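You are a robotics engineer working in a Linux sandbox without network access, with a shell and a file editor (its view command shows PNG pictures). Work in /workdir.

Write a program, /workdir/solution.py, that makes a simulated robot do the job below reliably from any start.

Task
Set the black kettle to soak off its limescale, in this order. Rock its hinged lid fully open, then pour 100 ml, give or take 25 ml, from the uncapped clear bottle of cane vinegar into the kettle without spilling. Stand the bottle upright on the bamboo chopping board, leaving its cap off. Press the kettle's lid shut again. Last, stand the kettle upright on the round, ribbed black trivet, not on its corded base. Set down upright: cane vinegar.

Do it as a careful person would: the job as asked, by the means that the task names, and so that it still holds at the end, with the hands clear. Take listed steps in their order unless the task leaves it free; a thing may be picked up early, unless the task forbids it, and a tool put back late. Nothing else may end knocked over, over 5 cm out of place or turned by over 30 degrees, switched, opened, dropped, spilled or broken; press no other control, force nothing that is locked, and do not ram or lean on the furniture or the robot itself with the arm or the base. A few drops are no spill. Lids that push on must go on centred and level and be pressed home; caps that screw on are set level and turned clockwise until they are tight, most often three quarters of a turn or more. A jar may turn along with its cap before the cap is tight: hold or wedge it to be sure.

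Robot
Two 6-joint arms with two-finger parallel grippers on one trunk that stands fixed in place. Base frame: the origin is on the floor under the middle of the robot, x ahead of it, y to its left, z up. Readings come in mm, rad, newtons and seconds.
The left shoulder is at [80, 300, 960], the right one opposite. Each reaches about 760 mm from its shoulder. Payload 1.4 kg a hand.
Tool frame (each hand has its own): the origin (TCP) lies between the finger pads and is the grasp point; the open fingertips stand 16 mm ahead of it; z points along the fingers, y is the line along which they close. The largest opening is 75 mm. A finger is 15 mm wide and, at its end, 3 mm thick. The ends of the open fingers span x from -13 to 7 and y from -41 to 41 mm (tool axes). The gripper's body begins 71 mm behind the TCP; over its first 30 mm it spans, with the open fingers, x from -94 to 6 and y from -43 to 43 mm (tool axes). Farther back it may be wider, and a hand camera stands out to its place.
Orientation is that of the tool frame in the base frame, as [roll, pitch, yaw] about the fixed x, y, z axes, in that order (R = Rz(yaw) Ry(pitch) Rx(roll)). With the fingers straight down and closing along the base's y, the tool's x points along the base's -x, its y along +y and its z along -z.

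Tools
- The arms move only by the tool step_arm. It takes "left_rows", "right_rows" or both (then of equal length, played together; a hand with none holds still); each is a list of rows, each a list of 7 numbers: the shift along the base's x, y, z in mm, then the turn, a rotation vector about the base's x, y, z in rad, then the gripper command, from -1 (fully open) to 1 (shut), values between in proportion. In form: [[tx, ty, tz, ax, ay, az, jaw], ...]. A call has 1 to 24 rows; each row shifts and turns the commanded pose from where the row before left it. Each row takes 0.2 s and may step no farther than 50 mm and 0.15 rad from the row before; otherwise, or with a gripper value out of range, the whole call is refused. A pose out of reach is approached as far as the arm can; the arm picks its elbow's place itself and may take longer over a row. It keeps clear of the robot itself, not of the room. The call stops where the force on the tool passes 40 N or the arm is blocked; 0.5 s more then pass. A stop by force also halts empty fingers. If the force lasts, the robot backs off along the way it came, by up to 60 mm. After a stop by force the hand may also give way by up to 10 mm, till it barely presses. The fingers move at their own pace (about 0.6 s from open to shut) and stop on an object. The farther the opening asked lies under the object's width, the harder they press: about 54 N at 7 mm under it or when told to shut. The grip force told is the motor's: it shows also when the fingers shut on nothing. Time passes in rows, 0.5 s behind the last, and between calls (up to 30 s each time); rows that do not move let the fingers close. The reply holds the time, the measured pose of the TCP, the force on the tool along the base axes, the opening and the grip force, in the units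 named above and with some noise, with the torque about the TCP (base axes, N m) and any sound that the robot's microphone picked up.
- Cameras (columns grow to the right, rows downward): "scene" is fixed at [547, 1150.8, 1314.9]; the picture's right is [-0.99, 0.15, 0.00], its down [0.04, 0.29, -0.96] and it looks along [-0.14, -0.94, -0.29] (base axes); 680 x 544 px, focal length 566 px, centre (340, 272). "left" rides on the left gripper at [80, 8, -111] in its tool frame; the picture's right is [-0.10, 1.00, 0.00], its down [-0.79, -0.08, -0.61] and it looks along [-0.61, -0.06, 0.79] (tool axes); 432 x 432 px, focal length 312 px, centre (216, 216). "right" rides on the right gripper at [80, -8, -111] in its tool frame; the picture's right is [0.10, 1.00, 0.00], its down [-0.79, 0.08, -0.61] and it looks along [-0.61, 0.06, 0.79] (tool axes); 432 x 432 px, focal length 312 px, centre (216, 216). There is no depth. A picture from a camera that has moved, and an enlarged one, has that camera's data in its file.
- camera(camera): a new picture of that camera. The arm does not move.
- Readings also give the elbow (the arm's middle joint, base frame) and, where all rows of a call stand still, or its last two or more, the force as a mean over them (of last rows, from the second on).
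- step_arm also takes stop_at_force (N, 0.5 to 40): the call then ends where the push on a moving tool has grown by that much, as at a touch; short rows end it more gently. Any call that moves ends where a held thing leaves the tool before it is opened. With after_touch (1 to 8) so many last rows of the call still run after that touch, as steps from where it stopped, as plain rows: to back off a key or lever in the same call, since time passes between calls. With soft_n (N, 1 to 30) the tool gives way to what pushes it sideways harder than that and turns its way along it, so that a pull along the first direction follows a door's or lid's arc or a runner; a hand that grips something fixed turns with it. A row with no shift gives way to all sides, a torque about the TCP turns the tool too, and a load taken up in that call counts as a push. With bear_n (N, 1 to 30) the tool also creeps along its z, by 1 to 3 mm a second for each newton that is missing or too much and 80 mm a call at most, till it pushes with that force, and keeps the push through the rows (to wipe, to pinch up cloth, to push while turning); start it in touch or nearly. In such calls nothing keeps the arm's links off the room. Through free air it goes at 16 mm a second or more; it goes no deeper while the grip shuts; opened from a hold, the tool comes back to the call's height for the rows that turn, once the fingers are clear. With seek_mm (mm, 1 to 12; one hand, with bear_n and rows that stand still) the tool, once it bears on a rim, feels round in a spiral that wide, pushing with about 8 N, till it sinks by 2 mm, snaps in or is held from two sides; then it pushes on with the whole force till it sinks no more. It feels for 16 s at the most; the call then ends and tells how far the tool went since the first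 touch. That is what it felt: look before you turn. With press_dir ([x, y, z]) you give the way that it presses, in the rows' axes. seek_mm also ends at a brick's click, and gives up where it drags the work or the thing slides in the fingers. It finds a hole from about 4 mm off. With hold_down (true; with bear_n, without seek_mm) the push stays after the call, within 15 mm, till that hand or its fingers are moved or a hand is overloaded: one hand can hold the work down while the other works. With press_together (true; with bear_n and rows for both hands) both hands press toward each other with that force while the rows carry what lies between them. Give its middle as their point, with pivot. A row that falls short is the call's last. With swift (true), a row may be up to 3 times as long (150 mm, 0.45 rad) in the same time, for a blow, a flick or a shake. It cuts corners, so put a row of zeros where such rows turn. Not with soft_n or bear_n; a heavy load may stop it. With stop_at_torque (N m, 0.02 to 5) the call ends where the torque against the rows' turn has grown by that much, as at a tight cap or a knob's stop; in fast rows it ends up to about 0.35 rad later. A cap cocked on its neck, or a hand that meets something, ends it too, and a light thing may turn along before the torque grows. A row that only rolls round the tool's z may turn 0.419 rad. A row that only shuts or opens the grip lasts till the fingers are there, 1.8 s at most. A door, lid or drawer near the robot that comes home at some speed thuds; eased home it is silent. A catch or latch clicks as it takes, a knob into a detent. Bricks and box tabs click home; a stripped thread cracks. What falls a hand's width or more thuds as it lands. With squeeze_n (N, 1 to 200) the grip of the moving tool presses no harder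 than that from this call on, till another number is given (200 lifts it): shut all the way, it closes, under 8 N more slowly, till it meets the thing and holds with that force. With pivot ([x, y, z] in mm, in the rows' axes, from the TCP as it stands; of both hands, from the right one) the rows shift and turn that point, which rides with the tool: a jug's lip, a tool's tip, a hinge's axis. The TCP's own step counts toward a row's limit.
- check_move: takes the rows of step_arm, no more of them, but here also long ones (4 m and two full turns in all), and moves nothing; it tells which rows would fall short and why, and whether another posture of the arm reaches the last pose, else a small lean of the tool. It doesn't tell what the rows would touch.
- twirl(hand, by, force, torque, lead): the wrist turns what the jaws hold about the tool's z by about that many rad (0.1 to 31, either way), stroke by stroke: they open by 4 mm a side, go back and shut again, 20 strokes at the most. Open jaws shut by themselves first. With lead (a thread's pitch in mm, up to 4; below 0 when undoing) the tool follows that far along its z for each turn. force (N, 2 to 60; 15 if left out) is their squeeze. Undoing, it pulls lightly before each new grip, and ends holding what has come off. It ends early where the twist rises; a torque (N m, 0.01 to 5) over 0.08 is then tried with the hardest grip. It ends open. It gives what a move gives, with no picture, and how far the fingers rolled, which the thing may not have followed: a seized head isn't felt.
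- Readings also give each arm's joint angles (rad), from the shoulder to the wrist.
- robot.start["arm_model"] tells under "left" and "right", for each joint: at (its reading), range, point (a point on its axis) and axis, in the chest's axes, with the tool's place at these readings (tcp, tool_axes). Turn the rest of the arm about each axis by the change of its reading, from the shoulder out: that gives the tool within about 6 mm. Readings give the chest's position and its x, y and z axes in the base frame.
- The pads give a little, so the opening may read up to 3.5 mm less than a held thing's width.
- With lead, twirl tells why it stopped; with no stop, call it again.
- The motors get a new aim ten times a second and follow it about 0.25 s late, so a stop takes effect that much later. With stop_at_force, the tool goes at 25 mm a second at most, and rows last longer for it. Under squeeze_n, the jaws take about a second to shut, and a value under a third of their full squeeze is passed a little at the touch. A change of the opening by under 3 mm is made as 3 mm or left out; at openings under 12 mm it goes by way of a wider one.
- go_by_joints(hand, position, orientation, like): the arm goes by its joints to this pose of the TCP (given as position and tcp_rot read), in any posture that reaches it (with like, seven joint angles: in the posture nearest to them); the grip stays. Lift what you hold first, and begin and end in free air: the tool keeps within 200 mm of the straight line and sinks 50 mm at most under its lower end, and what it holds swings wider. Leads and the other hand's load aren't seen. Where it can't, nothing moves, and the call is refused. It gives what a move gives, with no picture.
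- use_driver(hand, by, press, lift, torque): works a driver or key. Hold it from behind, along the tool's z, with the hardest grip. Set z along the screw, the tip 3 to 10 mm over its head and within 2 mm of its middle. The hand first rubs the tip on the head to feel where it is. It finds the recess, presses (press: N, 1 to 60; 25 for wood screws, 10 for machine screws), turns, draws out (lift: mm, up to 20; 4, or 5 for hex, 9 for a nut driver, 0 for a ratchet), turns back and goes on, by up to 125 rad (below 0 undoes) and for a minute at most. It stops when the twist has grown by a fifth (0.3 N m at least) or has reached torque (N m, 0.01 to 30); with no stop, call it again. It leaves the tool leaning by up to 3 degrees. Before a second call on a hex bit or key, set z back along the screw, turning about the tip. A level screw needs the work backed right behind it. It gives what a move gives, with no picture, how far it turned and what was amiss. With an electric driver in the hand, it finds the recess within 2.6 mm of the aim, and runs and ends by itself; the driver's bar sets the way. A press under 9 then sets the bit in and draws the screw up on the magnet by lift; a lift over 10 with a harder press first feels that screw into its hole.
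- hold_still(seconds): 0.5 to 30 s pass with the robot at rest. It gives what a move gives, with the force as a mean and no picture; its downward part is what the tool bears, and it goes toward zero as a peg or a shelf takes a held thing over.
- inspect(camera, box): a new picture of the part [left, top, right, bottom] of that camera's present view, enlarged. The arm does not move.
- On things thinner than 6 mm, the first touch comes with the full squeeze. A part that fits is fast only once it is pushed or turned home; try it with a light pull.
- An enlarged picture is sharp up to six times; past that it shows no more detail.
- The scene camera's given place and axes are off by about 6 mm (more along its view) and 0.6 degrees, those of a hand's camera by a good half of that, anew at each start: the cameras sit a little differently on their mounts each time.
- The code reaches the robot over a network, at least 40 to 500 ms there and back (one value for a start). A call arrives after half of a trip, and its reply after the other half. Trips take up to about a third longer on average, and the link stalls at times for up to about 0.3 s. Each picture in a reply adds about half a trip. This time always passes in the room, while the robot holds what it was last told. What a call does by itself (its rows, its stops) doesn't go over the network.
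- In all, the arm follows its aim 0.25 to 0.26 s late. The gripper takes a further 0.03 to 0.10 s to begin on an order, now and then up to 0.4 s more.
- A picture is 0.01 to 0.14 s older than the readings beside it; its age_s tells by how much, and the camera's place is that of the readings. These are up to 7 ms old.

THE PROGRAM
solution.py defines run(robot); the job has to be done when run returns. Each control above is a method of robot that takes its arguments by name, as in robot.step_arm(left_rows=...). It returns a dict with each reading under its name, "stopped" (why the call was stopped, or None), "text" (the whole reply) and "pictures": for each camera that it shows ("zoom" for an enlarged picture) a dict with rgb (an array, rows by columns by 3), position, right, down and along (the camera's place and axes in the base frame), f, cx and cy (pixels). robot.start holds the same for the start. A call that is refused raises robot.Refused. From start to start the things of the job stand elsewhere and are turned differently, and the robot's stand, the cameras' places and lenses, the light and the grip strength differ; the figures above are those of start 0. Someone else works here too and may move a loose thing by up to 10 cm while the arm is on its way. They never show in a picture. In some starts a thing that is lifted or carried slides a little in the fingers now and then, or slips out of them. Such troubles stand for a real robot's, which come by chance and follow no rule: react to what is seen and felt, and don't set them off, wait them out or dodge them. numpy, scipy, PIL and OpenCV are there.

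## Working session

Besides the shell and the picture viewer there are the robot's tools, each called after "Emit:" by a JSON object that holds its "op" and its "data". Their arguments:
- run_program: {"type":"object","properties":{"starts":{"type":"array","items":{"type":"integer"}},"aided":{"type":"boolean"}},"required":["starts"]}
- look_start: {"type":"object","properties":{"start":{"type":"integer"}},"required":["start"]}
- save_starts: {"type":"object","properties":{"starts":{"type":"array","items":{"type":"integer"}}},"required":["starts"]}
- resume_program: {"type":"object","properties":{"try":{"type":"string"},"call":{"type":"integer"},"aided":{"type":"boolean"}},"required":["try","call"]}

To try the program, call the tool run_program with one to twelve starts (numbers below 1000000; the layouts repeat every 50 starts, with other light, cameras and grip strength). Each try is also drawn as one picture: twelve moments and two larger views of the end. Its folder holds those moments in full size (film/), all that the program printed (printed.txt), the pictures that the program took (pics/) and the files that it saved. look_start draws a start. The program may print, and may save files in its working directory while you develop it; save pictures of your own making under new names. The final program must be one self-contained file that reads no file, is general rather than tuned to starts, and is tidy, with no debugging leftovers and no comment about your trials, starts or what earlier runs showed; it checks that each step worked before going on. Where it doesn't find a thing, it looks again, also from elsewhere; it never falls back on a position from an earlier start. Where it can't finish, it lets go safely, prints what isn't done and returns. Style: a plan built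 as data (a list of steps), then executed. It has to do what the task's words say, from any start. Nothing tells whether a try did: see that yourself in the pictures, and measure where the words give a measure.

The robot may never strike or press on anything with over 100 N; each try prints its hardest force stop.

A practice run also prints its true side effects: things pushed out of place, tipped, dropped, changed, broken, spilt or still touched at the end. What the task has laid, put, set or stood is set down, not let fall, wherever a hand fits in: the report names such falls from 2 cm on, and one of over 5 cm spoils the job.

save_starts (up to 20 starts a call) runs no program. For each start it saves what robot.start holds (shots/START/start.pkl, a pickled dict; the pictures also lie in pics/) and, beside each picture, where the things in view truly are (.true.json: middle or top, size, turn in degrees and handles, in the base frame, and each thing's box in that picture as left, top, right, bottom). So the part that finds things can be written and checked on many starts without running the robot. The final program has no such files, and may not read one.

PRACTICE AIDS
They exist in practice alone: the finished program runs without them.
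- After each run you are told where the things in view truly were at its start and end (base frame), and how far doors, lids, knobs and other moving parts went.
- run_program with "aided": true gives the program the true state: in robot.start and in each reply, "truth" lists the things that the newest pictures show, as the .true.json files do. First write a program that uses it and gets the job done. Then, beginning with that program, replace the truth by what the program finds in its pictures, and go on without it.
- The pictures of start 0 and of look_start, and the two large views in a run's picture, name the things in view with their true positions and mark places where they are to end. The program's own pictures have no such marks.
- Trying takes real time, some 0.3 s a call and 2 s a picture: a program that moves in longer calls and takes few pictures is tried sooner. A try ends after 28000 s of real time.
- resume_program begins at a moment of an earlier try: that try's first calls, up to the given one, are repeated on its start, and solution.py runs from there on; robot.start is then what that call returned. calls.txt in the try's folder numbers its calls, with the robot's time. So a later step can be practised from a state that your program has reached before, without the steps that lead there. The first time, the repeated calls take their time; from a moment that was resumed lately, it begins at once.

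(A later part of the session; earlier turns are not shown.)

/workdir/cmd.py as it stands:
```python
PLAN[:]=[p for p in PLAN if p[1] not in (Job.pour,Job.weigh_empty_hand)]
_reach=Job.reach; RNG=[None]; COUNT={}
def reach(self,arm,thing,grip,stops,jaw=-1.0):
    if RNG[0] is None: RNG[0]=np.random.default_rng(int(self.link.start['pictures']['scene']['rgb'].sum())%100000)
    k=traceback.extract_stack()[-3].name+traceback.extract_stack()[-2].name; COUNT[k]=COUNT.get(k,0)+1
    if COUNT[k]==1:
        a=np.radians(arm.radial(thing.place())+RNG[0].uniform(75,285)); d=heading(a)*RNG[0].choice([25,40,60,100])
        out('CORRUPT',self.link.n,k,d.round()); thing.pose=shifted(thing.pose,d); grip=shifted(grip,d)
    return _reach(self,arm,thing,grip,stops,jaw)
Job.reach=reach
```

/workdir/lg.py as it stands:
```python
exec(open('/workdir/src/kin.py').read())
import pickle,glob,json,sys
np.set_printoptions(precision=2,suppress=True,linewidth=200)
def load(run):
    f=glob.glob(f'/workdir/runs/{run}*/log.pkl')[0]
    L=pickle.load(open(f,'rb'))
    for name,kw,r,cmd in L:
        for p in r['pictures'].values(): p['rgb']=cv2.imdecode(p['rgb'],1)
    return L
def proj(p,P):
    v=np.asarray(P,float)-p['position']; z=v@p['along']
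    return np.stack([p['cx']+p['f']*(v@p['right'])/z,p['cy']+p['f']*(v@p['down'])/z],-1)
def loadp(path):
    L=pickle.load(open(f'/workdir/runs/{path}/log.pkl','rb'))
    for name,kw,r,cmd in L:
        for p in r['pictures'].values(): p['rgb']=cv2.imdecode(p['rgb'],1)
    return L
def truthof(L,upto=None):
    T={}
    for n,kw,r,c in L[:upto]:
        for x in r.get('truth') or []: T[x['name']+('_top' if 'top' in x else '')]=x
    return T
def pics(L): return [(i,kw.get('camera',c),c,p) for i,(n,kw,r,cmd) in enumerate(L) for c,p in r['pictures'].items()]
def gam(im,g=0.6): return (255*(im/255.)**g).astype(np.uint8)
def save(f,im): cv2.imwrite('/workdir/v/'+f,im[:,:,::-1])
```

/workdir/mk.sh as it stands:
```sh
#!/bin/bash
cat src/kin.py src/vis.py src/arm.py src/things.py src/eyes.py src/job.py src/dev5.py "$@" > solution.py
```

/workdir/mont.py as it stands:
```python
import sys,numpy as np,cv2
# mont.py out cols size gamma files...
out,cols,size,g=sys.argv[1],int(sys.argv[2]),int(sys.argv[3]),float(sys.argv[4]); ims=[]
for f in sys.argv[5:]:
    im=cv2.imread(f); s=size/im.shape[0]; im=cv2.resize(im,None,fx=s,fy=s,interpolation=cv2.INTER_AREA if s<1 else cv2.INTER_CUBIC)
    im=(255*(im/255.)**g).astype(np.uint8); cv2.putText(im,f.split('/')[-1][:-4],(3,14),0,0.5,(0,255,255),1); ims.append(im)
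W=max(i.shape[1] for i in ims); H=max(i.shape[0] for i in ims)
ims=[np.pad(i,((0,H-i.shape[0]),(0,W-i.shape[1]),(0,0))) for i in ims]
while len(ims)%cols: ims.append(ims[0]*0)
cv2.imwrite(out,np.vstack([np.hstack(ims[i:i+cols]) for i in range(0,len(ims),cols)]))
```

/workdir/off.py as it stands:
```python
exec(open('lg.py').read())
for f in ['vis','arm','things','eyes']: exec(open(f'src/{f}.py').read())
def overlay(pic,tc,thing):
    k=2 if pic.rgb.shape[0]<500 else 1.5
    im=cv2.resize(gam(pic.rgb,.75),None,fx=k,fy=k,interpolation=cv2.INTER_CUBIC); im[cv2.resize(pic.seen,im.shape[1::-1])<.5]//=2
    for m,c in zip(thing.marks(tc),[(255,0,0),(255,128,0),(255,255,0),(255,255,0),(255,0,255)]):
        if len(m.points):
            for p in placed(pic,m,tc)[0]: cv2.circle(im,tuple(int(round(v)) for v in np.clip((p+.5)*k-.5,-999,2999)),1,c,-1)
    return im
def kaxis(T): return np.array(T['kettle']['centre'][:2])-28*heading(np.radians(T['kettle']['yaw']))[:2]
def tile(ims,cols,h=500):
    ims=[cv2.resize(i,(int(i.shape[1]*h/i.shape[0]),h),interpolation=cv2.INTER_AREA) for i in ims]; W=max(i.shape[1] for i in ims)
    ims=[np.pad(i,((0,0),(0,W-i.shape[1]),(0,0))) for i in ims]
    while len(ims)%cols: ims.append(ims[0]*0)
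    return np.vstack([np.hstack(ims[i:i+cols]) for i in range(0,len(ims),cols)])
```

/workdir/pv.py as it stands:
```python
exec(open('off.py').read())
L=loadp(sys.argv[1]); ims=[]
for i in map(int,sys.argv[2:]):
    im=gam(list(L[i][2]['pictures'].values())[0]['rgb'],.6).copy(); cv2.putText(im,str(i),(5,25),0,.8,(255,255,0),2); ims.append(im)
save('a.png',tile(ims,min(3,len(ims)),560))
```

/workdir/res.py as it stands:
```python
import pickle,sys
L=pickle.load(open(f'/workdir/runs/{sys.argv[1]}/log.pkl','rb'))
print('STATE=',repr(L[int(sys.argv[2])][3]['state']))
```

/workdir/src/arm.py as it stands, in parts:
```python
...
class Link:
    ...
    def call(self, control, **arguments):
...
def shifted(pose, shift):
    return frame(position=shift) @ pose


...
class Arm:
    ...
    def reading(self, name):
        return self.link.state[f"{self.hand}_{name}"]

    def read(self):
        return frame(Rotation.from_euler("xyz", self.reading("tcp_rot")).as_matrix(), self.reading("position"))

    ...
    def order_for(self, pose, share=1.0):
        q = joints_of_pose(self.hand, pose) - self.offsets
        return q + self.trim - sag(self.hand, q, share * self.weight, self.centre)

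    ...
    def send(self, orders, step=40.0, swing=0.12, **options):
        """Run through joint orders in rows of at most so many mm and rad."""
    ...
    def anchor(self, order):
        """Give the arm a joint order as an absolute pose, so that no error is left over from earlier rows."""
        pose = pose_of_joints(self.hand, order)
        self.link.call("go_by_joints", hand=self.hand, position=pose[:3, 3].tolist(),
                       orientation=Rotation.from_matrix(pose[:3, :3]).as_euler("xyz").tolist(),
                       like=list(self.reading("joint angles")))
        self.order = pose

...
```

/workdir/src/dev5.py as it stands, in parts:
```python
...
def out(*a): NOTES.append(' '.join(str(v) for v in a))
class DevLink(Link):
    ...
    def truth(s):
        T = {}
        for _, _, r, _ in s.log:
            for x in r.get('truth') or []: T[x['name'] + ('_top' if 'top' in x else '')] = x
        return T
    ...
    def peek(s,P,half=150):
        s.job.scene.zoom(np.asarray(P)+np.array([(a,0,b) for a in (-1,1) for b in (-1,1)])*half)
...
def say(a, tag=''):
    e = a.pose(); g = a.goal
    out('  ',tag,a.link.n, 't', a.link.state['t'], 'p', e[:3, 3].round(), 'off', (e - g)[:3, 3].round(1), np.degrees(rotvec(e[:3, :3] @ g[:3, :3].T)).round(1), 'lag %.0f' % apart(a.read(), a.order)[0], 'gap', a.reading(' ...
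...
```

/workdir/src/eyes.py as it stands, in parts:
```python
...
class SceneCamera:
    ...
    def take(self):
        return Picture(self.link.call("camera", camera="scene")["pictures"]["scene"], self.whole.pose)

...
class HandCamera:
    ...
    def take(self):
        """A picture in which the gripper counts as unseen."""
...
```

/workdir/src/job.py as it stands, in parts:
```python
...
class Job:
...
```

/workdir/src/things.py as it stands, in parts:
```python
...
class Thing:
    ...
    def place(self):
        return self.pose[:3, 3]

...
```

Emit:
{"op": "run_program", "data": {"starts": [3,9,11,17], "aided": true}}

```text
start 3: the program ran to its end; ended at 402 s after 223 calls; force stops 0; side effects: trivet on the floor; trivet was pushed out of place; picture: runs/036_start3/film.png
truly, at the start (base frame, mm): kettle lid middle [490.0, -139.0, 1099.0], turned to -0.0 degrees (shut 0.0, open 82.0); cane vinegar bottle middle [615.0, 121.0, 1001.0], turned 74.0 degrees; kettle middle [518.0, -139.0, 998.0], turned 2.0 degrees; trivet top [446.0, 89.0, 918.0], turned 87.0 degrees; bottle cap middle [500.0, 240.0, 909.0], turned -90.0 degrees; mug middle [480.0, -410.0, 947.0], turned -150.0 degrees; trivet middle [446.0, 89.0, 909.0], turned 87.0 degrees; spotted baking dish middle [500.0, 550.0, 939.0], turned -105.0 degrees; browned chicken drumstick middle [530.0, 514.0, 947.0], turned -90.0 degrees; bamboo chopping board middle [565.0, 519.0, 914.0], turned -92.0 degrees; browned chicken thigh middle [484.0, 590.0, 946.0], turned -90.0 degrees; crockery cupboard door middle [405.0, 337.0, 510.0], turned to 0.0 degrees (shut 0.0, open 94.0); kettle base middle [749.0, -337.0, 911.0], turned 180.0 degrees
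truly, at the end (base frame, mm): kettle lid middle [456.0, 98.0, 1099.0], turned to -0.0 degrees (shut 0.0, open 82.0); cane vinegar bottle middle [654.0, 377.0, 1019.0], turned 100.0 degrees; kettle middle [472.0, 75.0, 998.0], turned -54.0 degrees; mug middle [480.0, -410.0, 947.0], turned -150.0 degrees
truly, parts that move: kettle lid turns from 0 (shut) to 82 (open) degrees: -0 at the start, -0 to 82 on the way, -0 at the end; crockery cupboard door turns from 0 (shut) to 94 (open) degrees: 0 at the start, 0 to 0 on the way, 0 at the end; kettle switch turns from 0 (shut) to 14 (open) degrees: -0 at the start, -0 to -0 on the way, 0 at the end
Trouble with 'rock the lid fully open': the kettle is not where it was last seen
Trouble with 'pass the bottle to the pouring hand by way of the trivet': the bottle is not where it was last seen
Trouble with 'stand the bottle on the chopping board': the bottle is not where it was last seen
Trouble with 'stand the kettle on the trivet': the kettle has not come down where it should

start 9: the program ran to its end; ended at 340 s after 213 calls; force stops 0; side effects: none; picture: runs/036_start9/film.png
truly, at the start (base frame, mm): kettle lid middle [578.0, -241.0, 1099.0], turned to -0.0 degrees (shut 0.0, open 82.0); cane vinegar bottle middle [674.0, 135.0, 1001.0], turned 78.0 degrees; kettle middle [550.0, -239.0, 998.0], turned 176.0 degrees; chopping board top [610.0, 420.0, 918.0], turned -90.0 degrees; kettle switch middle [533.0, -140.0, 922.0], turned to -0.0 degrees (shut 0.0, open 14.0); spotted baking dish middle [550.0, 450.0, 939.0], turned -105.0 degrees; bottle cap middle [550.0, 140.0, 909.0], turned -90.0 degrees; browned chicken thigh middle [534.0, 490.0, 946.0], turned -90.0 degrees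; mug middle [530.0, -510.0, 947.0], turned -150.0 degrees; browned chicken drumstick middle [580.0, 414.0, 947.0], turned -90.0 degrees; bamboo chopping board middle [615.0, 419.0, 914.0], turned -92.0 degrees; trivet middle [512.0, -4.0, 909.0], turned -11.0 degrees; crockery cupboard door middle [455.0, 237.0, 510.0], turned to 0.0 degrees (shut 0.0, open 94.0)
truly, at the end (base frame, mm): kettle lid middle [523.0, 3.0, 1117.0], turned to -0.0 degrees (shut 0.0, open 82.0); cane vinegar bottle middle [690.0, 272.0, 1019.0], turned 92.0 degrees; kettle middle [535.0, -23.0, 1016.0], turned -65.0 degrees; chopping board top [610.0, 420.0, 918.0], turned -90.0 degrees; kettle switch middle [458.0, -86.0, 940.0], turned to 0.0 degrees (shut 0.0, open 14.0); mug middle [530.0, -510.0, 947.0], turned -150.0 degrees
truly, parts that move: kettle lid turns from 0 (shut) to 82 (open) degrees: -0 at the start, -0 to 82 on the way, -0 at the end; kettle switch turns from 0 (shut) to 14 (open) degrees: -0 at the start, -0 to -0 on the way, 0 at the end; crockery cupboard door turns from 0 (shut) to 94 (open) degrees: 0 at the start, 0 to 0 on the way, 0 at the end
Trouble with 'turn the kettle so that its lid and handle are in reach': the kettle is not where it was last seen
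Trouble with 'pass the bottle to the pouring hand by way of the trivet': the bottle is not where it was last seen
Trouble with 'press the lid shut': the kettle is not where it was last seen
Trouble with 'stand the kettle on the trivet': the kettle is not where it was last seen

start 11: the program ran to its end; ended at 342 s after 200 calls; force stops 0; side effects: none; picture: runs/036_start11/film.png
truly, at the start (base frame, mm): kettle lid middle [531.0, -240.0, 1099.0], turned to -0.0 degrees (shut 0.0, open 82.0); cane vinegar bottle middle [656.0, 129.0, 1001.0], turned 168.0 degrees; kettle middle [512.0, -260.0, 998.0], turned -132.0 degrees; chopping board top [560.0, 420.0, 918.0], turned -90.0 degrees; trivet top [467.0, -5.0, 918.0], turned 3.0 degrees; kettle switch middle [424.0, -214.0, 922.0], turned to -0.0 degrees (shut 0.0, open 14.0); spotted baking dish middle [500.0, 450.0, 939.0], turned -105.0 degrees; bottle cap middle [500.0, 140.0, 909.0], turned -90.0 degrees; browned chicken drumstick middle [530.0, 414.0, 947.0], turned -90.0 degrees; browned chicken thigh middle [484.0, 490.0, 946.0], turned -90.0 degrees; bamboo chopping board middle [565.0, 419.0, 914.0], turned -92.0 degrees; trivet middle [467.0, -5.0, 909.0], turned 3.0 degrees; crockery cupboard door middle [405.0, 237.0, 510.0], turned to 0.0 degrees (shut 0.0, open 94.0)
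truly, at the end (base frame, mm): kettle lid middle [480.0, -7.0, 1117.0], turned to -0.0 degrees (shut 0.0, open 82.0); cane vinegar bottle middle [659.0, 270.0, 1019.0], turned -178.0 degrees; kettle middle [487.0, -34.0, 1016.0], turned -74.0 degrees; chopping board top [560.0, 420.0, 918.0], turned -90.0 degrees; kettle switch middle [401.0, -84.0, 940.0], turned to 0.0 degrees (shut 0.0, open 14.0); mug middle [480.0, -510.0, 947.0], turned -150.0 degrees; browned chicken thigh middle [484.0, 490.0, 946.0], turned -90.0 degrees; spotted baking dish middle [500.0, 450.0, 939.0], turned -105.0 degrees
truly, parts that move: kettle lid turns from 0 (shut) to 82 (open) degrees: -0 at the start, -0 to 82 on the way, -0 at the end; kettle switch turns from 0 (shut) to 14 (open) degrees: -0 at the start, -0 to -0 on the way, 0 at the end; crockery cupboard door turns from 0 (shut) to 94 (open) degrees: 0 at the start, 0 to 0 on the way, 0 at the end
Trouble with 'rock the lid fully open': the kettle is not where it was last seen
Trouble with 'pass the bottle to the pouring hand by way of the trivet': the bottle is not where it was last seen
Trouble with 'stand the bottle on the chopping board': the bottle is not where it was last seen
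Trouble with 'stand the kettle on the trivet': the kettle is not where it was last seen

start 17: the program ran to its end; ended at 399 s after 237 calls; force stops 0; side effects: none; picture: runs/036_start17/film.png
truly, at the start (base frame, mm): kettle lid middle [602.0, -331.0, 1099.0], turned to -0.0 degrees (shut 0.0, open 82.0); cane vinegar bottle middle [738.0, 57.0, 1001.0], turned -41.0 degrees; kettle middle [575.0, -338.0, 998.0], turned -163.0 degrees; trivet top [556.0, -65.0, 918.0], turned -72.0 degrees; kettle switch middle [524.0, -252.0, 922.0], turned to -0.0 degrees (shut 0.0, open 14.0); spotted baking dish middle [600.0, 400.0, 939.0], turned -105.0 degrees; browned chicken thigh middle [584.0, 440.0, 946.0], turned -90.0 degrees; trivet middle [556.0, -65.0, 909.0], turned -72.0 degrees; browned chicken drumstick middle [630.0, 364.0, 947.0], turned -90.0 degrees; bottle cap middle [600.0, 90.0, 909.0], turned -90.0 degrees; bamboo chopping board middle [665.0, 369.0, 914.0], turned -92.0 degrees; crockery cupboard door middle [505.0, 187.0, 510.0], turned to 0.0 degrees (shut 0.0, open 94.0)
truly, at the end (base frame, mm): kettle lid middle [568.0, -69.0, 1117.0], turned to -0.0 degrees (shut 0.0, open 82.0); cane vinegar bottle middle [765.0, 223.0, 1019.0], turned -26.0 degrees; kettle middle [567.0, -97.0, 1016.0], turned -91.0 degrees; kettle switch middle [470.0, -119.0, 940.0], turned to 0.0 degrees (shut 0.0, open 14.0)
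truly, parts that move: kettle lid turns from 0 (shut) to 82 (open) degrees: -0 at the start, -0 to 82 on the way, -0 at the end; kettle switch turns from 0 (shut) to 14 (open) degrees: -0 at the start, -0 to -0 on the way, 0 at the end; crockery cupboard door turns from 0 (shut) to 94 (open) degrees: 0 at the start, 0 to 0 on the way, 0 at the end
Trouble with 'turn the kettle so that its lid and handle are in reach': the kettle is not where it was last seen
Trouble with 'pass the bottle to the pouring hand by way of the trivet': the bottle is not where it was last seen
Trouble with 'stand the bottle on the chopping board': the bottle is not where it was last seen
Trouble with 'press the lid shut': the kettle is not where it was last seen
Trouble with 'stand the kettle on the trivet': the kettle is not where it was last seen
```

```bash
cd /workdir; for s in 3 9 11 17; do echo "== $s"; grep -A1 -E 'CORRUPT' runs/036_start$s/notes.txt | grep -v '^--' | cut -c1-150;  grep -E 'TROUBLE|route|!!' runs/036_start$s/notes.txt | cut -c1-150; done
```

```text
== 3
CORRUPT 18 turn_kettlewalk_kettle [-16.  19.   0.]
   look 20 kettle share 0.86 x [ 0.9  0.   0.2  0.6  0.7 -0.3  1.8 -2.5  0.7 -0.6] err [-3.  5.] tilt 0 yaw 2 lid -0/-0.0
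CORRUPT 43 open_lidswing_lid [-40.  92.   0.]
   look 45 kettle share 0.28 x [ 0.1 -1.9 -2.5 -2.7 -0.1  0.9 -1.1 -1.2  0.4  0.6] err [-47.  89.] tilt 0 yaw 1 lid 1/-0.0
CORRUPT 76 bottle_to_trivetcarry_bottle [-86. -51.   0.]
   look 78 bottle share 0.23 x [-0.3 -0.8 -1.1 -1.  -0.4 -0.   0.5  0.9 -0.   0. ] err [-83. -45.] tilt 0
CORRUPT 122 bottle_to_boardcarry_bottle [-36.  18.   0.]
   look 124 bottle share 0.78 x [-0.1 -0.4 -0.7  1.  -0.2 -0.   5.6 -2.5  0.   0. ] err [-3.  5.] tilt 0
CORRUPT 162 shut_lidswing_lid [-51. -32.   0.]
   look 164 kettle share 0.59 x [-0.4 -0.5  0.9  0.8  0.7 -0.8  4.1  2.3 -0.5  0.8] err [-25.  -4.] tilt 0 yaw 1 lid 81/82.0
CORRUPT 178 carry_outkettle_to_trivet [-24.  -7.   0.]
   look 181 kettle share 0.93 x [-0.5 -0.5 -0.6 -0.   0.8  1.4  2.1  1.3 -0.2 -0.3] err [-11.  11.] tilt 0 yaw 1 lid -1/-0.0
TROUBLE 45 ['open_lid', 'swing_lid', 'reach', 'reach', 'look'] the kettle is not where it was last seen
TROUBLE 78 ['bottle_to_trivet', 'carry_bottle', 'reach', 'reach', 'look'] the bottle is not where it was last seen
TROUBLE 124 ['bottle_to_board', 'carry_bottle', 'reach', 'reach', 'look'] the bottle is not where it was last seen
TROUBLE 190 ['kettle_to_trivet', 'haul'] the kettle has not come down where it should
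  !! 192 stopped in row 8 (right hand): the held thing left the tool; the commanded pose is now the measured one
== 9
CORRUPT 18 turn_kettlewalk_kettle [ -7. -39.   0.]
   look 20 kettle share 0.31 x [-1.   0.1  0.1  0.6 -1.9 -1.   0.3  3.6  0.2  0.3] err [  1. -18.] tilt 0 yaw 2 lid 0/-0.0
CORRUPT 57 open_lidswing_lid [-10. -39.   0.]
   look 59 kettle share 0.83 x [-1.  -0.3 -0.1  0.6 -1.9 -0.1  1.5  3.7  0.6 -0.1] err [ 5. -6.] tilt 0 yaw -3 lid -0/-0.0
CORRUPT 72 bottle_to_trivetcarry_bottle [-39. -10.   0.]
   look 74 bottle share 0.63 x [-0.6 -0.9 -0.7 -0.6 -0.8 -0.5  1.1  1.4 -0.   0. ] err [-34.  -2.] tilt 0
CORRUPT 119 bottle_to_boardcarry_bottle [-8. 24.  0.]
   look 121 bottle share 0.76 x [ 0.4 -0.5  0.2  0.7  0.5  0.   1.9 -2.7  0.   0. ] err [-2. -1.] tilt 0
CORRUPT 149 shut_lidswing_lid [-10.  39.   0.]
   look 151 kettle share 0.38 x [ 1.2  0.8  0.3  1.1  1.4  2.4 -0.7 -3.6 -0.8 -2.7] err [-16.  14.] tilt 0 yaw 0 lid 75/82.0
CORRUPT 178 carry_outkettle_to_trivet [-95.  31.   0.]
   look 181 kettle share 0.19 x [-0.  -1.  -1.6 -1.4  0.3  0.3  0.6 -0.3  0.4  0. ] err [-92.  30.] tilt 0 yaw 2 lid -1/-0.0
TROUBLE 20 ['turn_kettle', 'walk_kettle', 'reach', 'reach', 'look'] the kettle is not where it was last seen
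TROUBLE 78 ['bottle_to_trivet', 'carry_bottle', 'reach', 'reach', 'look'] the bottle is not where it was last seen
TROUBLE 151 ['shut_lid', 'swing_lid', 'reach', 'reach', 'look'] the kettle is not where it was last seen
TROUBLE 181 ['kettle_to_trivet', 'reach', 'reach', 'look'] the kettle is not where it was last seen
== 11
CORRUPT 18 turn_kettlewalk_kettle [-14.  38.   0.]
   look 21 kettle share 0.68 x [ 1.3  0.7  0.4 -0.1  1.4 -0.3  0.4 -4.1  0.1 -0.4] err [4. 4.] tilt 0 yaw -1 lid 2/-0.0
CORRUPT 34 open_lidswing_lid [-6. 60.  0.]
   look 37 kettle share 0.32 x [ 0.5 -1.7 -2.7 -2.2 -0.5 -0.6 -0.2 -0.7 -0.1 -1.1] err [-7. 57.] tilt 0 yaw 2 lid -3/-0.0
CORRUPT 67 bottle_to_trivetcarry_bottle [-19.  57.   0.]
   look 69 bottle share 0.27 x [ 0.8  1.4  1.3  1.1  1.1  0.4 -1.  -2.1 -0.   0. ] err [-28.  41.] tilt 0
CORRUPT 110 bottle_to_boardcarry_bottle [-16.  58.   0.]
   look 112 bottle share 0.82 x [ 1.2 -1.3  1.2  1.1  1.7  0.3  2.7 -6.5  0.   0. ] err [-2.  6.] tilt 0
CORRUPT 149 shut_lidswing_lid [ -4. -25.   0.]
   look 151 kettle share 0.68 x [-1.   0.1 -0.4 -0.4 -0.9 -0.4  0.8  3.   0.2 -0.1] err [8. 5.] tilt 0 yaw -0 lid 82/82.0
CORRUPT 166 carry_outkettle_to_trivet [  0. -60.   0.]
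   look 169 kettle share 0.19 x [ 0.  -0.6 -0.6 -0.8 -0.3 -0.8 -0.3  0.2 -0.   0. ] err [  3. -58.] tilt 0 yaw 2 lid -1/-0.0
TROUBLE 37 ['open_lid', 'swing_lid', 'reach', 'reach', 'look'] the kettle is not where it was last seen
TROUBLE 69 ['bottle_to_trivet', 'carry_bottle', 'reach', 'reach', 'look'] the bottle is not where it was last seen
TROUBLE 112 ['bottle_to_board', 'carry_bottle', 'reach', 'reach', 'look'] the bottle is not where it was last seen
TROUBLE 169 ['kettle_to_trivet', 'reach', 'reach', 'look'] the kettle is not where it was last seen
== 17
CORRUPT 18 turn_kettlewalk_kettle [-59.  81.   0.]
   route 18 right 17 spare 6 things 12
CORRUPT 65 open_lidswing_lid [-39.   6.   0.]
   look 67 kettle share 0.74 x [ 0.9 -0.1 -0.3  1.4 -0.4 -0.5  4.1 -2.1  1.9 -0.2] err [  1. -12.] tilt 0 yaw -1 lid -1/-0.0
CORRUPT 81 bottle_to_trivetcarry_bottle [-57.  20.   0.]
  slow 82 step_arm 0 7 s real 132.1 sim
CORRUPT 131 bottle_to_boardcarry_bottle [-62.  78.   0.]
   route 131 left 19 spare 1 things 6
CORRUPT 169 shut_lidswing_lid [-48.  36.   0.]
  slow 170 step_arm 23 8 s real 274.9 sim
CORRUPT 203 carry_outkettle_to_trivet [  7. -39.   0.]
  slow 204 step_arm 23 7 s real 328.2 sim
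   route 18 right 17 spare 6 things 12
TROUBLE 21 ['turn_kettle', 'walk_kettle', 'reach', 'reach', 'look'] the kettle is not where it was last seen
TROUBLE 87 ['bottle_to_trivet', 'carry_bottle', 'reach', 'reach', 'look'] the bottle is not where it was last seen
   route 131 left 19 spare 1 things 6
TROUBLE 133 ['bottle_to_board', 'carry_bottle', 'reach', 'reach', 'look'] the bottle is not where it was last seen
TROUBLE 172 ['shut_lid', 'swing_lid', 'reach', 'reach', 'look'] the kettle is not where it was last seen
TROUBLE 206 ['kettle_to_trivet', 'reach', 'reach', 'look'] the kettle is not where it was last seen
```

```bash
cd /workdir && sed -n '/CORRUPT 178/,$p' runs/036_start3/notes.txt | cut -c1-190; python3 - <<'E'
exec(open('/workdir/off.py').read())
L=loadp('036_start3')
for i in range(185,196):
    n,kw,r,c=L[i]; T=truthof(L[i:i+1])
    print(i,n,len(kw.get('right_rows',[])),r.get('t'),r.get('right_position'),r.get('right_finger_gap'),r.get('right_force'),[l for l in r['text'].split('\n') if 'heard' in l],{k:(T[k]['centre'],T[k]['tilt']) for k in ('kettle','trivet') if k in T})
print([i for i in range(185,223) if L[i][2]['pictures']])
E
```

```text
CORRUPT 178 carry_outkettle_to_trivet [-24.  -7.   0.]
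   look 181 kettle share 0.93 x [-0.5 -0.5 -0.6 -0.   0.8  1.4  2.1  1.3 -0.2 -0.3] err [-11.  11.] tilt 0 yaw 1 lid -1/-0.0
   look 184 kettle share 0.96 x [-0.   0.2  0.1  0.2  0.3  0.6  0.1 -0.1 -0.   0. ] err [-11.  10.] tilt 0 yaw 1 lid -1/-0.0
   pinch 187 t 302.5 p [ 520. -230.  998.] off [ 0.7 -2.1 -1.3] [-1.7 -0.1 -0.1] lag 6 gap 22.1 ofs [-0.6 -0.9  0.9  0.9  2.9  1.2]
   unmoved 188 trivet ('0.81', array([0., 0., 0.]))
  slow 189 step_arm 18 28 s real 326.0 sim
  heard 189 ['heard: thud, thud, thud']
   down 189 t 326.0 p [ 525.   -6. 1046.] off [ 7.2  3.2 29.1] [ 2.9 -4.5 -0.8] lag 27 gap 22.4 ofs [-0.6 -0.9  0.9  0.9  2.9  1.2]
      err [-25.   4.] tilt 0 yaw -1 lid 0/-0.0 foot 948
TROUBLE 190 ['kettle_to_trivet', 'haul'] the kettle has not come down where it should
  slow 192 step_arm 18 13 s real 337.3 sim
  !! 192 stopped in row 8 (right hand): the held thing left the tool; the commanded pose is now the measured one
   survey 200 kettle 0.83 [508.  49. 918.] err [-12.  -9.] tilt 0 yaw -0 lid -0/-0.0
   survey 200 bottle 0.82 [647. 344. 918.] err [ -7. -33.] tilt 0
   front 202 [ 3.29 -0.04  0.75]
   look 203 kettle share 0.73 x [ 0.6 -1.5 -1.9 -0.9 -1.9 -1.3  0.7  1.7 -0.  -0.4] err [-3. 11.] tilt 0 yaw 3 lid -1/-0.0
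  slow 204 step_arm 20 7 s real 358.9 sim
   look 206 kettle share 0.98 x [-0.1  0.3 -0.5  0.1  0.9  2.  -0.7 -0.7 -1.1  0. ] err [-8.  6.] tilt 0 yaw 1 lid -1/-0.0
   look 209 kettle share 0.95 x [-0.4  0.1 -0.1  0.2  0.1  0.6 -0.1  0.4 -0.3  0. ] err [-9.  8.] tilt 0 yaw 0 lid -1/-0.0
   pinch 214 t 369.0 p [ 588.  -34. 1020.] off [ 1.4 -0.1  2.9] [-1.1 -1.   0.1] lag 14 gap 22.8 ofs [-0.5 -1.6  0.3  0.4  2.3  2.4]
  slow 215 step_arm 16 20 s real 16.4 sim
   down 215 t 385.4 p [ 525.    1. 1019.] off [0.  5.8 1.4] [-0.4 -0.8  0.9] lag 12 gap 22.8 ofs [-0.5 -1.6  0.3  0.4  2.3  2.4]
      err [-5.  5.] tilt 1 yaw -2 lid 0/-0.0 foot 918
   look 219 kettle share 0.98 x [-0.  -0.  -0.1 -0.1 -0.5 -0.8 -0.4  0.1  0.7  0. ] err [-8.  4.] tilt 0 yaw 1 lid -1/-0.0
MARK 220 t 395.2 kettle_to_trivet
   look 222 kettle share 0.72 x [ 0.7  0.1 -0.4  0.4 -1.3 -1.1  0.5  0.2  0.1  0.3] err [-2.  7.] tilt 0 yaw 2 lid -0/-0.0
MARK 223 t 402.3 check_result
185 step_arm 5 300.4 [525.1, -231.4, 1001.5] 51.9 [-5.7, -1.6, -1.8] [] {'kettle': ([495.0, -147.0, 998.0], 0), 'trivet': ([446.0, 89.0, 909.0], 0)}
186 step_arm 1 301.4 [525.9, -231.7, 1002.1] 52.0 [-2.6, -1.2, 1.6] [] {'kettle': ([496.0, -147.0, 998.0], 0), 'trivet': ([446.0, 89.0, 909.0], 0)}
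187 step_arm 1 302.5 [527.2, -233.6, 1000.8] 22.1 [-4.0, -1.1, -0.2] [] {'kettle': ([497.0, -148.0, 999.0], 1), 'trivet': ([446.0, 89.0, 909.0], 0)}
188 inspect 0 None None None None [] {'kettle': ([497.0, -148.0, 999.0], 1), 'trivet': ([446.0, 89.0, 909.0], 0)}
189 step_arm 18 326.0 [530.6, -6.8, 1049.0] 22.4 [-3.3, -2.4, 2.5] ['heard: thud, thud, thud'] {'kettle': ([506.0, 77.0, 998.0], 0)}
190 inspect 0 None None None None [] {'kettle': ([506.0, 77.0, 998.0], 0)}
191 camera 0 None None None None [] {'kettle': ([506.0, 77.0, 998.0], 0)}
192 step_arm 18 337.3 [533.9, -57.5, 1181.9] 0.0 [-1.3, -0.4, 0.4] [] {'kettle': ([535.0, 35.0, 998.0], 0)}
193 step_arm 1 338.7 [533.8, -57.3, 1181.9] 52.9 [0.0, 0.3, 0.0] [] {'kettle': ([535.0, 35.0, 998.0], 0)}
194 step_arm 7 340.8 [465.7, -92.8, 1201.4] 52.9 [5.5, 2.4, 2.7] [] {'kettle': ([535.0, 35.0, 998.0], 0)}
195 step_arm 23 346.2 [258.9, -306.3, 1203.7] 74.8 [-1.5, 1.8, -6.1] [] {'kettle': ([535.0, 35.0, 998.0], 0)}
[188, 190, 191, 196, 197, 198, 199, 200, 202, 203, 206, 209, 216, 219, 222]
```

```bash
cd /workdir && python3 pv.py 036_start3 184 188 190; for r in 032_start53 030_start53 029_start3 033_start100 033_start104 033_start105 033_start113 033_start152 036_start9 036_start11 036_start17; do grep -E "^   (pinch|down)" runs/$r/notes.txt | tail -2 | cut -c1-140 | sed "s/^/$r/"; done
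```

```text
032_start53   pinch 7 t 403.4 p [ 514. -231. 1000.] off [ 0.4 -1.4  0.7] [-2.  -0.3  0.7] lag 5 gap 22.0 ofs [-0.2  0.9 -1.2  1.7  1.2  1.7]
032_start53   down 9 t 426.1 p [ 508.  -17. 1018.] off [-4.4  2.3  1. ] [-1.7 -0.5  1.3] lag 8 gap 22.0 ofs [-0.2  0.9 -1.2  1.7  1.2  1.7]
030_start53   pinch 250 t 403.4 p [ 515. -230. 1000.] off [ 1.1 -1.4  1. ] [-1.9 -0.3  0.7] lag 5 gap 22.0 ofs [-0.2  0.8 -1.2  1.6  1.3  1.8]
030_start53   down 252 t 426.2 p [ 493.  -16. 1019.] off [-4.   2.9  1.4] [-1.9 -0.8  1.3] lag 7 gap 22.0 ofs [-0.2  0.8 -1.2  1.6  1.3  1.8]
029_start3   pinch 277 t 470.1 p [ 525. -227. 1000.] off [ 0.5 -1.8  1. ] [-2.1 -0.8  0.8] lag 6 gap 21.9 ofs [-0.3  0.6 -0.8  1.3  1.2  1.7]
029_start3   down 279 t 493.2 p [ 503.  -11. 1024.] off [-1.   2.4  6.8] [-0.4 -1.6  1.2] lag 6 gap 21.4 ofs [-0.3  0.6 -0.8  1.3  1.2  1.7]
033_start100   pinch 390 t 629.5 p [ 512. -292.  999.] off [ 0.5 -1.8 -0.2] [-1.8 -0.6  0.4] lag 6 gap 22.0 ofs [-0.   0.6 -0.6  0.4  1.1 -1.4]
033_start100   down 392 t 651.5 p [ 523.  -55. 1018.] off [-1.6  1.3  0.4] [-1.2 -0.6  1.3] lag 6 gap 22.0 ofs [-0.   0.6 -0.6  0.4  1.1 -1.4]
033_start104   pinch 760 t 1080.8 p [ 571. -376. 1001.] off [ 0.3 -2.2  2.1] [-1.1  0.1  0.2] lag 10 gap 21.8 ofs [-0.1  2.  -2.   2.9  1.9 -5.1]
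033_start104   down 762 t 1105.1 p [ 580. -161. 1034.] off [ 8.4  2.7 16.5] [ 1.3 -3.5  0.2] lag 26 gap 22.2 ofs [-0.1  2.  -2.   2.9  1.9 -5.1]
033_start105   pinch 224 t 372.0 p [ 566. -285.  998.] off [ 0.2 -1.4 -1.2] [-1.3  0.3  0.3] lag 4 gap 22.0 ofs [-0.   3.2 -2.6  4.4 -0.1 -0. ]
033_start105   down 226 t 395.4 p [ 557.  -80. 1014.] off [-1.5 -1.1 -3.1] [-1.7 -0.2  0.3] lag 5 gap 22.0 ofs [-0.   3.2 -2.6  4.4 -0.1 -0. ]
033_start113   pinch 407 t 765.5 p [ 447. -239.  999.] off [-0.3 -1.3  0. ] [-1.4 -0.3  0.6] lag 6 gap 22.0 ofs [ 1.   0.8 -0.9  0.6 -2.  -3.4]
033_start113   down 409 t 788.4 p [ 485.  -30. 1018.] off [-1.2  2.6  0.4] [-1.7 -0.5  1.5] lag 5 gap 22.0 ofs [ 1.   0.8 -0.9  0.6 -2.  -3.4]
033_start152   pinch 340 t 532.2 p [ 519. -251.  999.] off [-0.3 -0.3  0.1] [-1.9 -0.5  0.7] lag 5 gap 21.9 ofs [ 0.2  0.8 -1.1  0.5  0.2 -1.4]
033_start152   down 342 t 555.6 p [ 534.  -23. 1019.] off [-2.1  3.3  2. ] [-1.5 -1.1  1.2] lag 4 gap 21.9 ofs [ 0.2  0.8 -1.1  0.5  0.2 -1.4]
036_start9   pinch 203 t 302.7 p [ 578. -344.  999.] off [ 1.  -1.6 -0.6] [-1.4  0.1 -0.2] lag 4 gap 22.1 ofs [ 0.5 -1.4  1.4 -0.5 -0.  -2.7]
036_start9   down 205 t 325.9 p [ 573. -110. 1018.] off [-2.8  5.2  0.3] [-1.3  0.2  1.2] lag 7 gap 22.1 ofs [ 0.5 -1.4  1.4 -0.5 -0.  -2.7]
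036_start11   pinch 190 t 303.2 p [ 536. -342.  999.] off [ 0.8 -1.2 -0.4] [-1.3  0.1  0.3] lag 4 gap 22.0 ofs [ 0.3 -0.4 -0.1 -1.1  0.5 -1.4]
036_start11   down 192 t 326.5 p [ 523. -122. 1019.] off [-1.5  0.3  1.7] [-1.3 -0.3  1. ] lag 5 gap 22.0 ofs [ 0.3 -0.4 -0.1 -1.1  0.5 -1.4]
036_start17   pinch 227 t 359.5 p [ 571. -412.  999.] off [-0.4 -3.  -0. ] [-1.   0.7  0.2] lag 2 gap 22.1 ofs [ 0.2 -3.   2.7 -3.9 -0.3 -5.5]
036_start17   down 229 t 383.7 p [ 574. -199. 1019.] off [-2.7 -2.5  1.6] [-1.7  0.5  0.8] lag 6 gap 22.1 ofs [ 0.2 -3.   2.7 -3.9 -0.3 -5.5]
```

View /workdir/v/a.png

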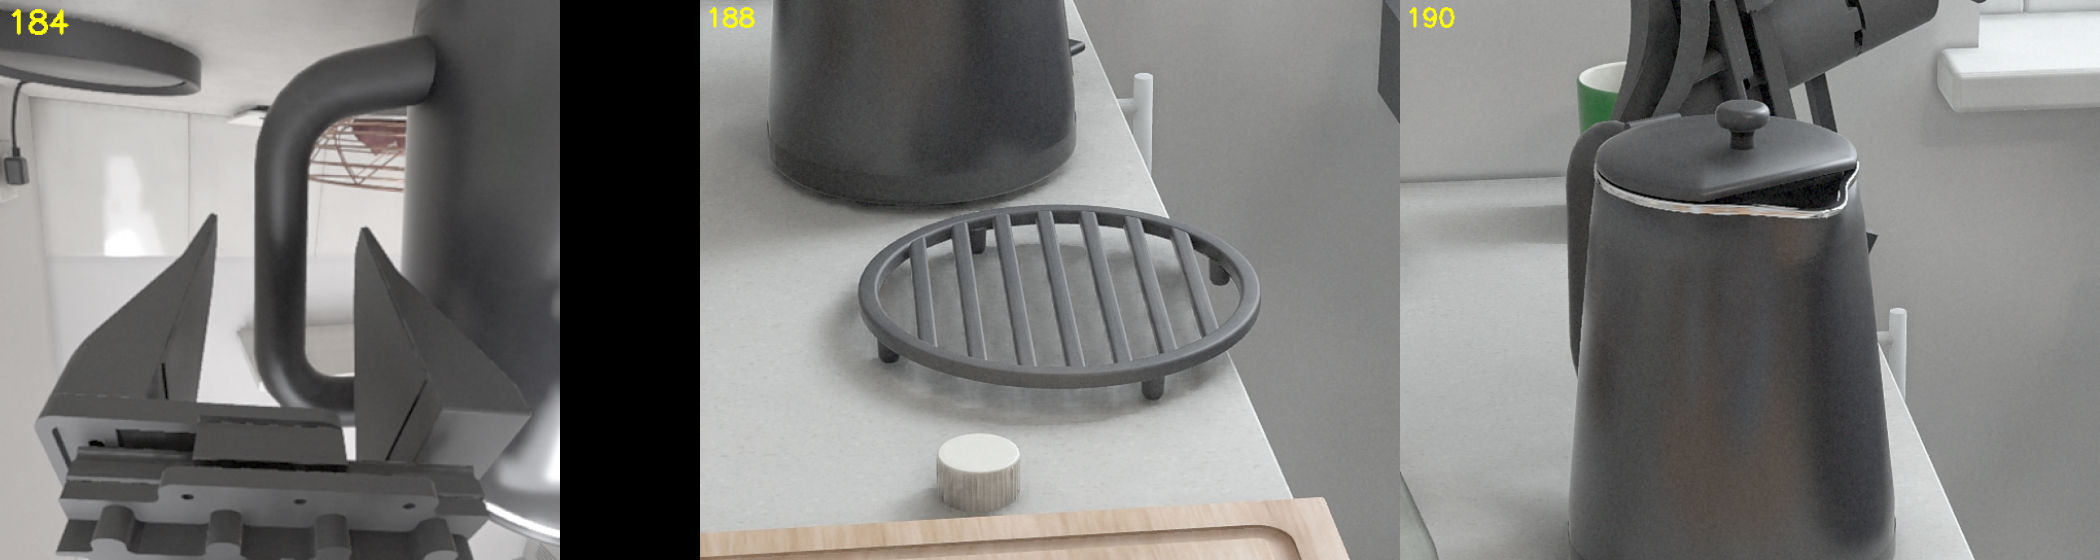

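```bash
cd /workdir && grep -E '!!' runs/031_start53/notes.txt | cut -c1-250; grep MARK runs/036_start3/notes.txt | tail -3; sed -n 177,179p runs/036_start3/calls.txt; python3 res.py 036_start3 178 > cmd.py; cat >> cmd.py <<'E'
STEPS=(9,10)
def haul(self,arm,end):
    start=arm.goal
    def rep(tag):
        say(arm,tag); T=self.link.truth()['kettle']; out('     true',T['centre'],T['tilt'],'stopped',self.link.state.get('stopped'),self.link.state['text'][:60].split('\n')[0],arm.reading('force'))
    for share in (0.45,0.9):
        arm.anchor(arm.order_for(start,share)); rep('share')
    for h in (25,48):
        arm.goal=shifted(start,h*Z); arm.anchor(arm.order_for(arm.goal)); rep('lift')
    self.link.peek(self.kettle.place()+80*Z,150); self.eyes[arm].take()
    self.link.call('hold_still',seconds=1); rep('hold')
    arm.goal=start; arm.send([arm.order_for(start),arm.order_for(start,0.0)],49,0.148,stop_at_force=40); rep('back')
    raise SystemExit
Job.haul=haul
_main=main
def main(*a):
    try: _main(*a)
    except SystemExit: pass
E
./mk.sh cmd.py
```

```text
  !! 9 stopped in row 6 (right hand): the arm was blocked; the commanded pose is now the measured one
MARK 176 t 283.6 shut_lid
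MARK 220 t 395.2 kettle_to_trivet
MARK 223 t 402.3 check_result
177 287.2 s step_arm
178 287.4 s camera
179 293.3 s step_armTraceback (most recent call last):
  File "/workdir/res.py", line 3, in <module>
    print('STATE=',repr(L[int(sys.argv[2])][3]['state']))
                        ~~~~~~~~~~~~~~~~~~~~~~^^^^^^^^^
KeyError: 'state'
```

Emit:
{"op": "resume_program", "data": {"try": "036_start3", "call": 178, "aided": true}}

```text
start 3: the program crashed; ended at 288 s after 0 calls; force stops 0; side effects: none; picture: runs/037_start3/film.png
truly, at the start (base frame, mm): kettle lid middle [490.0, -139.0, 1099.0], turned to -0.0 degrees (shut 0.0, open 82.0); cane vinegar bottle middle [615.0, 121.0, 1001.0], turned 74.0 degrees; kettle middle [518.0, -139.0, 998.0], turned 2.0 degrees; trivet top [446.0, 89.0, 918.0], turned 87.0 degrees; bottle cap middle [500.0, 240.0, 909.0], turned -90.0 degrees; mug middle [480.0, -410.0, 947.0], turned -150.0 degrees; trivet middle [446.0, 89.0, 909.0], turned 87.0 degrees; spotted baking dish middle [500.0, 550.0, 939.0], turned -105.0 degrees; browned chicken drumstick middle [530.0, 514.0, 947.0], turned -90.0 degrees; bamboo chopping board middle [565.0, 519.0, 914.0], turned -92.0 degrees; browned chicken thigh middle [484.0, 590.0, 946.0], turned -90.0 degrees; crockery cupboard door middle [405.0, 337.0, 510.0], turned to 0.0 degrees (shut 0.0, open 94.0); kettle base middle [749.0, -337.0, 911.0], turned 180.0 degrees
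truly, at the end (base frame, mm): kettle lid middle [488.0, -120.0, 1099.0], turned to -0.0 degrees (shut 0.0, open 82.0); cane vinegar bottle middle [654.0, 377.0, 1019.0], turned 100.0 degrees; kettle middle [495.0, -147.0, 998.0], turned -75.0 degrees; trivet top [446.0, 89.0, 918.0], turned 87.0 degrees; trivet middle [446.0, 89.0, 909.0], turned 87.0 degrees; bottle cap middle [500.0, 240.0, 909.0], turned -90.0 degrees; lime middle [737.0, 17.0, 930.0], turned -92.0 degrees
truly, parts that move: kettle lid turns from 0 (shut) to 82 (open) degrees: -0 at the start, -0 to 82 on the way, -0 at the end; crockery cupboard door turns from 0 (shut) to 94 (open) degrees: 0 at the start, 0 to 0 on the way, 0 at the end
Traceback (most recent call last):
  File "solution.py", line 1638, in run
    j=d.job=Job(d)
            ~~~^^^
  File "solution.py", line 1022, in __init__
    self.link, self.scene = link, SceneCamera(link)
                                  ~~~~~~~~~~~^^^^^^
  File "solution.py", line 809, in __init__
    self.whole = Picture(link.start["pictures"]["scene"])
                         ~~~~~~~~~~~~~~~~~~~~~~^^^^^^^^^
KeyError: 'scene'
```

```bash
cd /workdir && cut -c1-200 runs/037_start3/notes.txt; cat runs/037_start3/printed.txt
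```

```text
Traceback (most recent call last):
  File "solution.py", line 1638, in run
    j=d.job=Job(d)
            ~~~^^^
  File "solution.py", line 1022, in __init__
    self.link, self.scene = link, SceneCamera(link)
                                  ~~~~~~~~~~~^^^^^^
  File "solution.py", line 809, in __init__
    self.whole = Picture(link.start["pictures"]["scene"])
                         ~~~~~~~~~~~~~~~~~~~~~~^^^^^^^^^
KeyError: 'scene'cut: runs/037_start3/notes.txt: No such file or directory
```

```bash
cd /workdir && python3 - <<'E'
import pickle,numpy as np
L=pickle.load(open('/workdir/runs/031_start53/log.pkl','rb')); print(np.round(L[9][1]['right_rows'],2), L[9][2]['t'], L[7][2]['t'])
E
python3 res.py 036_start3 176 > c0.tmp; cat c0.tmp cmd.py > c1.tmp; mv c1.tmp cmd.py; rm c0.tmp; ./mk.sh cmd.py
```

```text
[[ 6.360e+00  5.660e+00  3.822e+01  7.000e-02 -1.100e-01  1.000e-02
   1.000e+00]
 [ 6.360e+00  5.660e+00  3.822e+01  7.000e-02 -1.100e-01  1.000e-02
   1.000e+00]
 [ 6.360e+00  5.660e+00  3.822e+01  7.000e-02 -1.100e-01  1.000e-02
   1.000e+00]
 [-5.630e+00 -8.900e-01  4.766e+01  0.000e+00 -0.000e+00 -0.000e+00
   1.000e+00]
 [-9.000e-01  2.703e+01  3.210e+00  2.000e-02 -1.000e-02  2.000e-02
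   1.000e+00]
 [-1.000e+00  2.696e+01  3.070e+00  2.000e-02 -0.000e+00  2.000e-02
   1.000e+00]] 412.9 402.8
```

Emit:
{"op": "resume_program", "data": {"try": "036_start3", "call": 176, "aided": true}}

```text
start 3: the program ran to its end; ended at 320 s after 24 calls; force stops 0; side effects: kettle is still touched; picture: runs/038_start3/film.png
truly, at the start (base frame, mm): kettle lid middle [490.0, -139.0, 1099.0], turned to -0.0 degrees (shut 0.0, open 82.0); cane vinegar bottle middle [615.0, 121.0, 1001.0], turned 74.0 degrees; kettle middle [518.0, -139.0, 998.0], turned 2.0 degrees; trivet top [446.0, 89.0, 918.0], turned 87.0 degrees; bottle cap middle [500.0, 240.0, 909.0], turned -90.0 degrees; mug middle [480.0, -410.0, 947.0], turned -150.0 degrees; trivet middle [446.0, 89.0, 909.0], turned 87.0 degrees; spotted baking dish middle [500.0, 550.0, 939.0], turned -105.0 degrees; browned chicken drumstick middle [530.0, 514.0, 947.0], turned -90.0 degrees; bamboo chopping board middle [565.0, 519.0, 914.0], turned -92.0 degrees; browned chicken thigh middle [484.0, 590.0, 946.0], turned -90.0 degrees; crockery cupboard door middle [405.0, 337.0, 510.0], turned to 0.0 degrees (shut 0.0, open 94.0); kettle base middle [749.0, -337.0, 911.0], turned 180.0 degrees
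truly, at the end (base frame, mm): kettle lid middle [539.0, -114.0, 1105.0], turned to -0.0 degrees (shut 0.0, open 82.0); cane vinegar bottle middle [654.0, 377.0, 1019.0], turned 100.0 degrees; kettle middle [534.0, -138.0, 1003.0], turned -81.0 degrees; trivet top [446.0, 89.0, 918.0], turned 87.0 degrees; kettle switch middle [436.0, -175.0, 935.0], turned to -0.0 degrees (shut 0.0, open 14.0); kettle base middle [749.0, -337.0, 911.0], turned 180.0 degrees; red onion middle [754.0, -30.0, 934.0], turned -92.0 degrees; lime middle [737.0, 17.0, 930.0], turned -92.0 degrees; trivet middle [446.0, 89.0, 909.0], turned 87.0 degrees; copper wire basket middle [793.0, 6.0, 950.0], turned -90.0 degrees; red onion middle [826.0, -26.0, 936.0], turned -90.0 degrees; white deep plate middle [793.0, 6.0, 918.0], turned -90.0 degrees; lime middle [759.0, 55.0, 929.0], turned -92.0 degrees; red onion middle [826.0, 39.0, 933.0], turned -90.0 degrees
truly, parts that move: kettle lid turns from 0 (shut) to 82 (open) degrees: -0 at the start, -0 to 82 on the way, -0 at the end; crockery cupboard door turns from 0 (shut) to 94 (open) degrees: 0 at the start, 0 to 0 on the way, 0 at the end; kettle switch turns from 0 (shut) to 14 (open) degrees: 0 at the start, 0 to 0 on the way, -0 at the end
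```

```bash
cd /workdir && cut -c1-200 runs/038_start3/notes.txt
```

```text
   look 2 trivet share 0.98 x [ 0.5  0.3  0.2  0.2 -1.1 -0.5 -0.5 -0.2  0.   0. ] err [-13.   8.] tilt 0
  slow 3 step_arm 24 10 s real 293.2 sim
   look 5 kettle share 0.96 x [-0.2  0.2 -0.7 -0.3  0.3  1.5 -0.8  0.  -0.3  0. ] err [-8.  9.] tilt 0 yaw 1 lid -0/-0.0
   look 10 kettle share 0.99 x [-0.   0.1 -0.   0.1  0.2  0.4  0.  -0.1 -0.1  0. ] err [-8.  8.] tilt 0 yaw 1 lid -0/-0.0
   pinch 15 t 305.9 p [ 523. -231.  999.] off [ 1.8 -1.8 -0.3] [-1.3 -0.4  0.2] lag 12 gap 21.9 ofs [-0.5 -0.5  0.4  1.1  2.5  1.1]
   unmoved 16 trivet ('0.83', array([0., 0., 0.]))
   share 17 t 307.3 p [ 523. -231. 1001.] off [ 2.2 -1.1  1.6] [-1.1 -0.7  0.1] lag 59 gap 21.9 ofs [-0.5 -0.5  0.4  1.1  2.5  1.1]
     true [497.0, -149.0, 999.0] 2 stopped None t: 307.3 [-4.0, -1.3, -6.5]
   share 18 t 308.3 p [ 526. -227. 1008.] off [4.5 2.3 8.3] [ 1.9 -1.6 -0.2] lag 102 gap 21.9 ofs [-0.5 -0.5  0.4  1.1  2.5  1.1]
     true [500.0, -145.0, 1008.0] 5 stopped None t: 308.3 [-2.6, 0.0, -7.5]
   lift 19 t 309.3 p [ 533. -220. 1052.] off [12.   9.9 28.2] [ 5.2 -5.   0.3] lag 92 gap 39.6 ofs [-0.5 -0.5  0.4  1.1  2.5  1.1]
     true [509.0, -147.0, 1016.0] 11 stopped None t: 309.3 [-1.8, -0.2, -8.8]
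   lift 20 t 310.3 p [ 530. -216. 1071.] off [ 9.2 13.4 24. ] [ 5.8 -4.3  0.9] lag 97 gap 26.0 ofs [-0.5 -0.5  0.4  1.1  2.5  1.1]
     true [527.0, -132.0, 1012.0] 10 stopped None t: 310.3 [-1.3, 0.8, -11.8]
   hold 23 t 312.8 p [ 530. -216. 1071.] off [ 9.2 13.4 24.2] [ 5.6 -4.4  1.1] lag 97 gap 26.0 ofs [-0.5 -0.5  0.4  1.1  2.5  1.1]
     true [527.0, -133.0, 1012.0] 10 stopped None t: 312.8 [0.0, 0.5, -12.2]
  slow 24 step_arm 5 9 s real 7.2 sim
   back 24 t 320.0 p [ 533. -227. 1046.] off [12.1  3.  46.8] [ 1.7 -8.4  0.7] lag 38 gap 22.6 ofs [-0.5 -0.5  0.4  1.1  2.5  1.1]
     true [534.0, -138.0, 1003.0] 6 stopped None t: 320.0 [-5.2, -2.0, 4.4]
```

```bash
cd /workdir && python3 pv.py 038_start3 10 21 22 && python3 mont.py v/a.png 1 420 1 v/a.png
```

```text
(no output)
```

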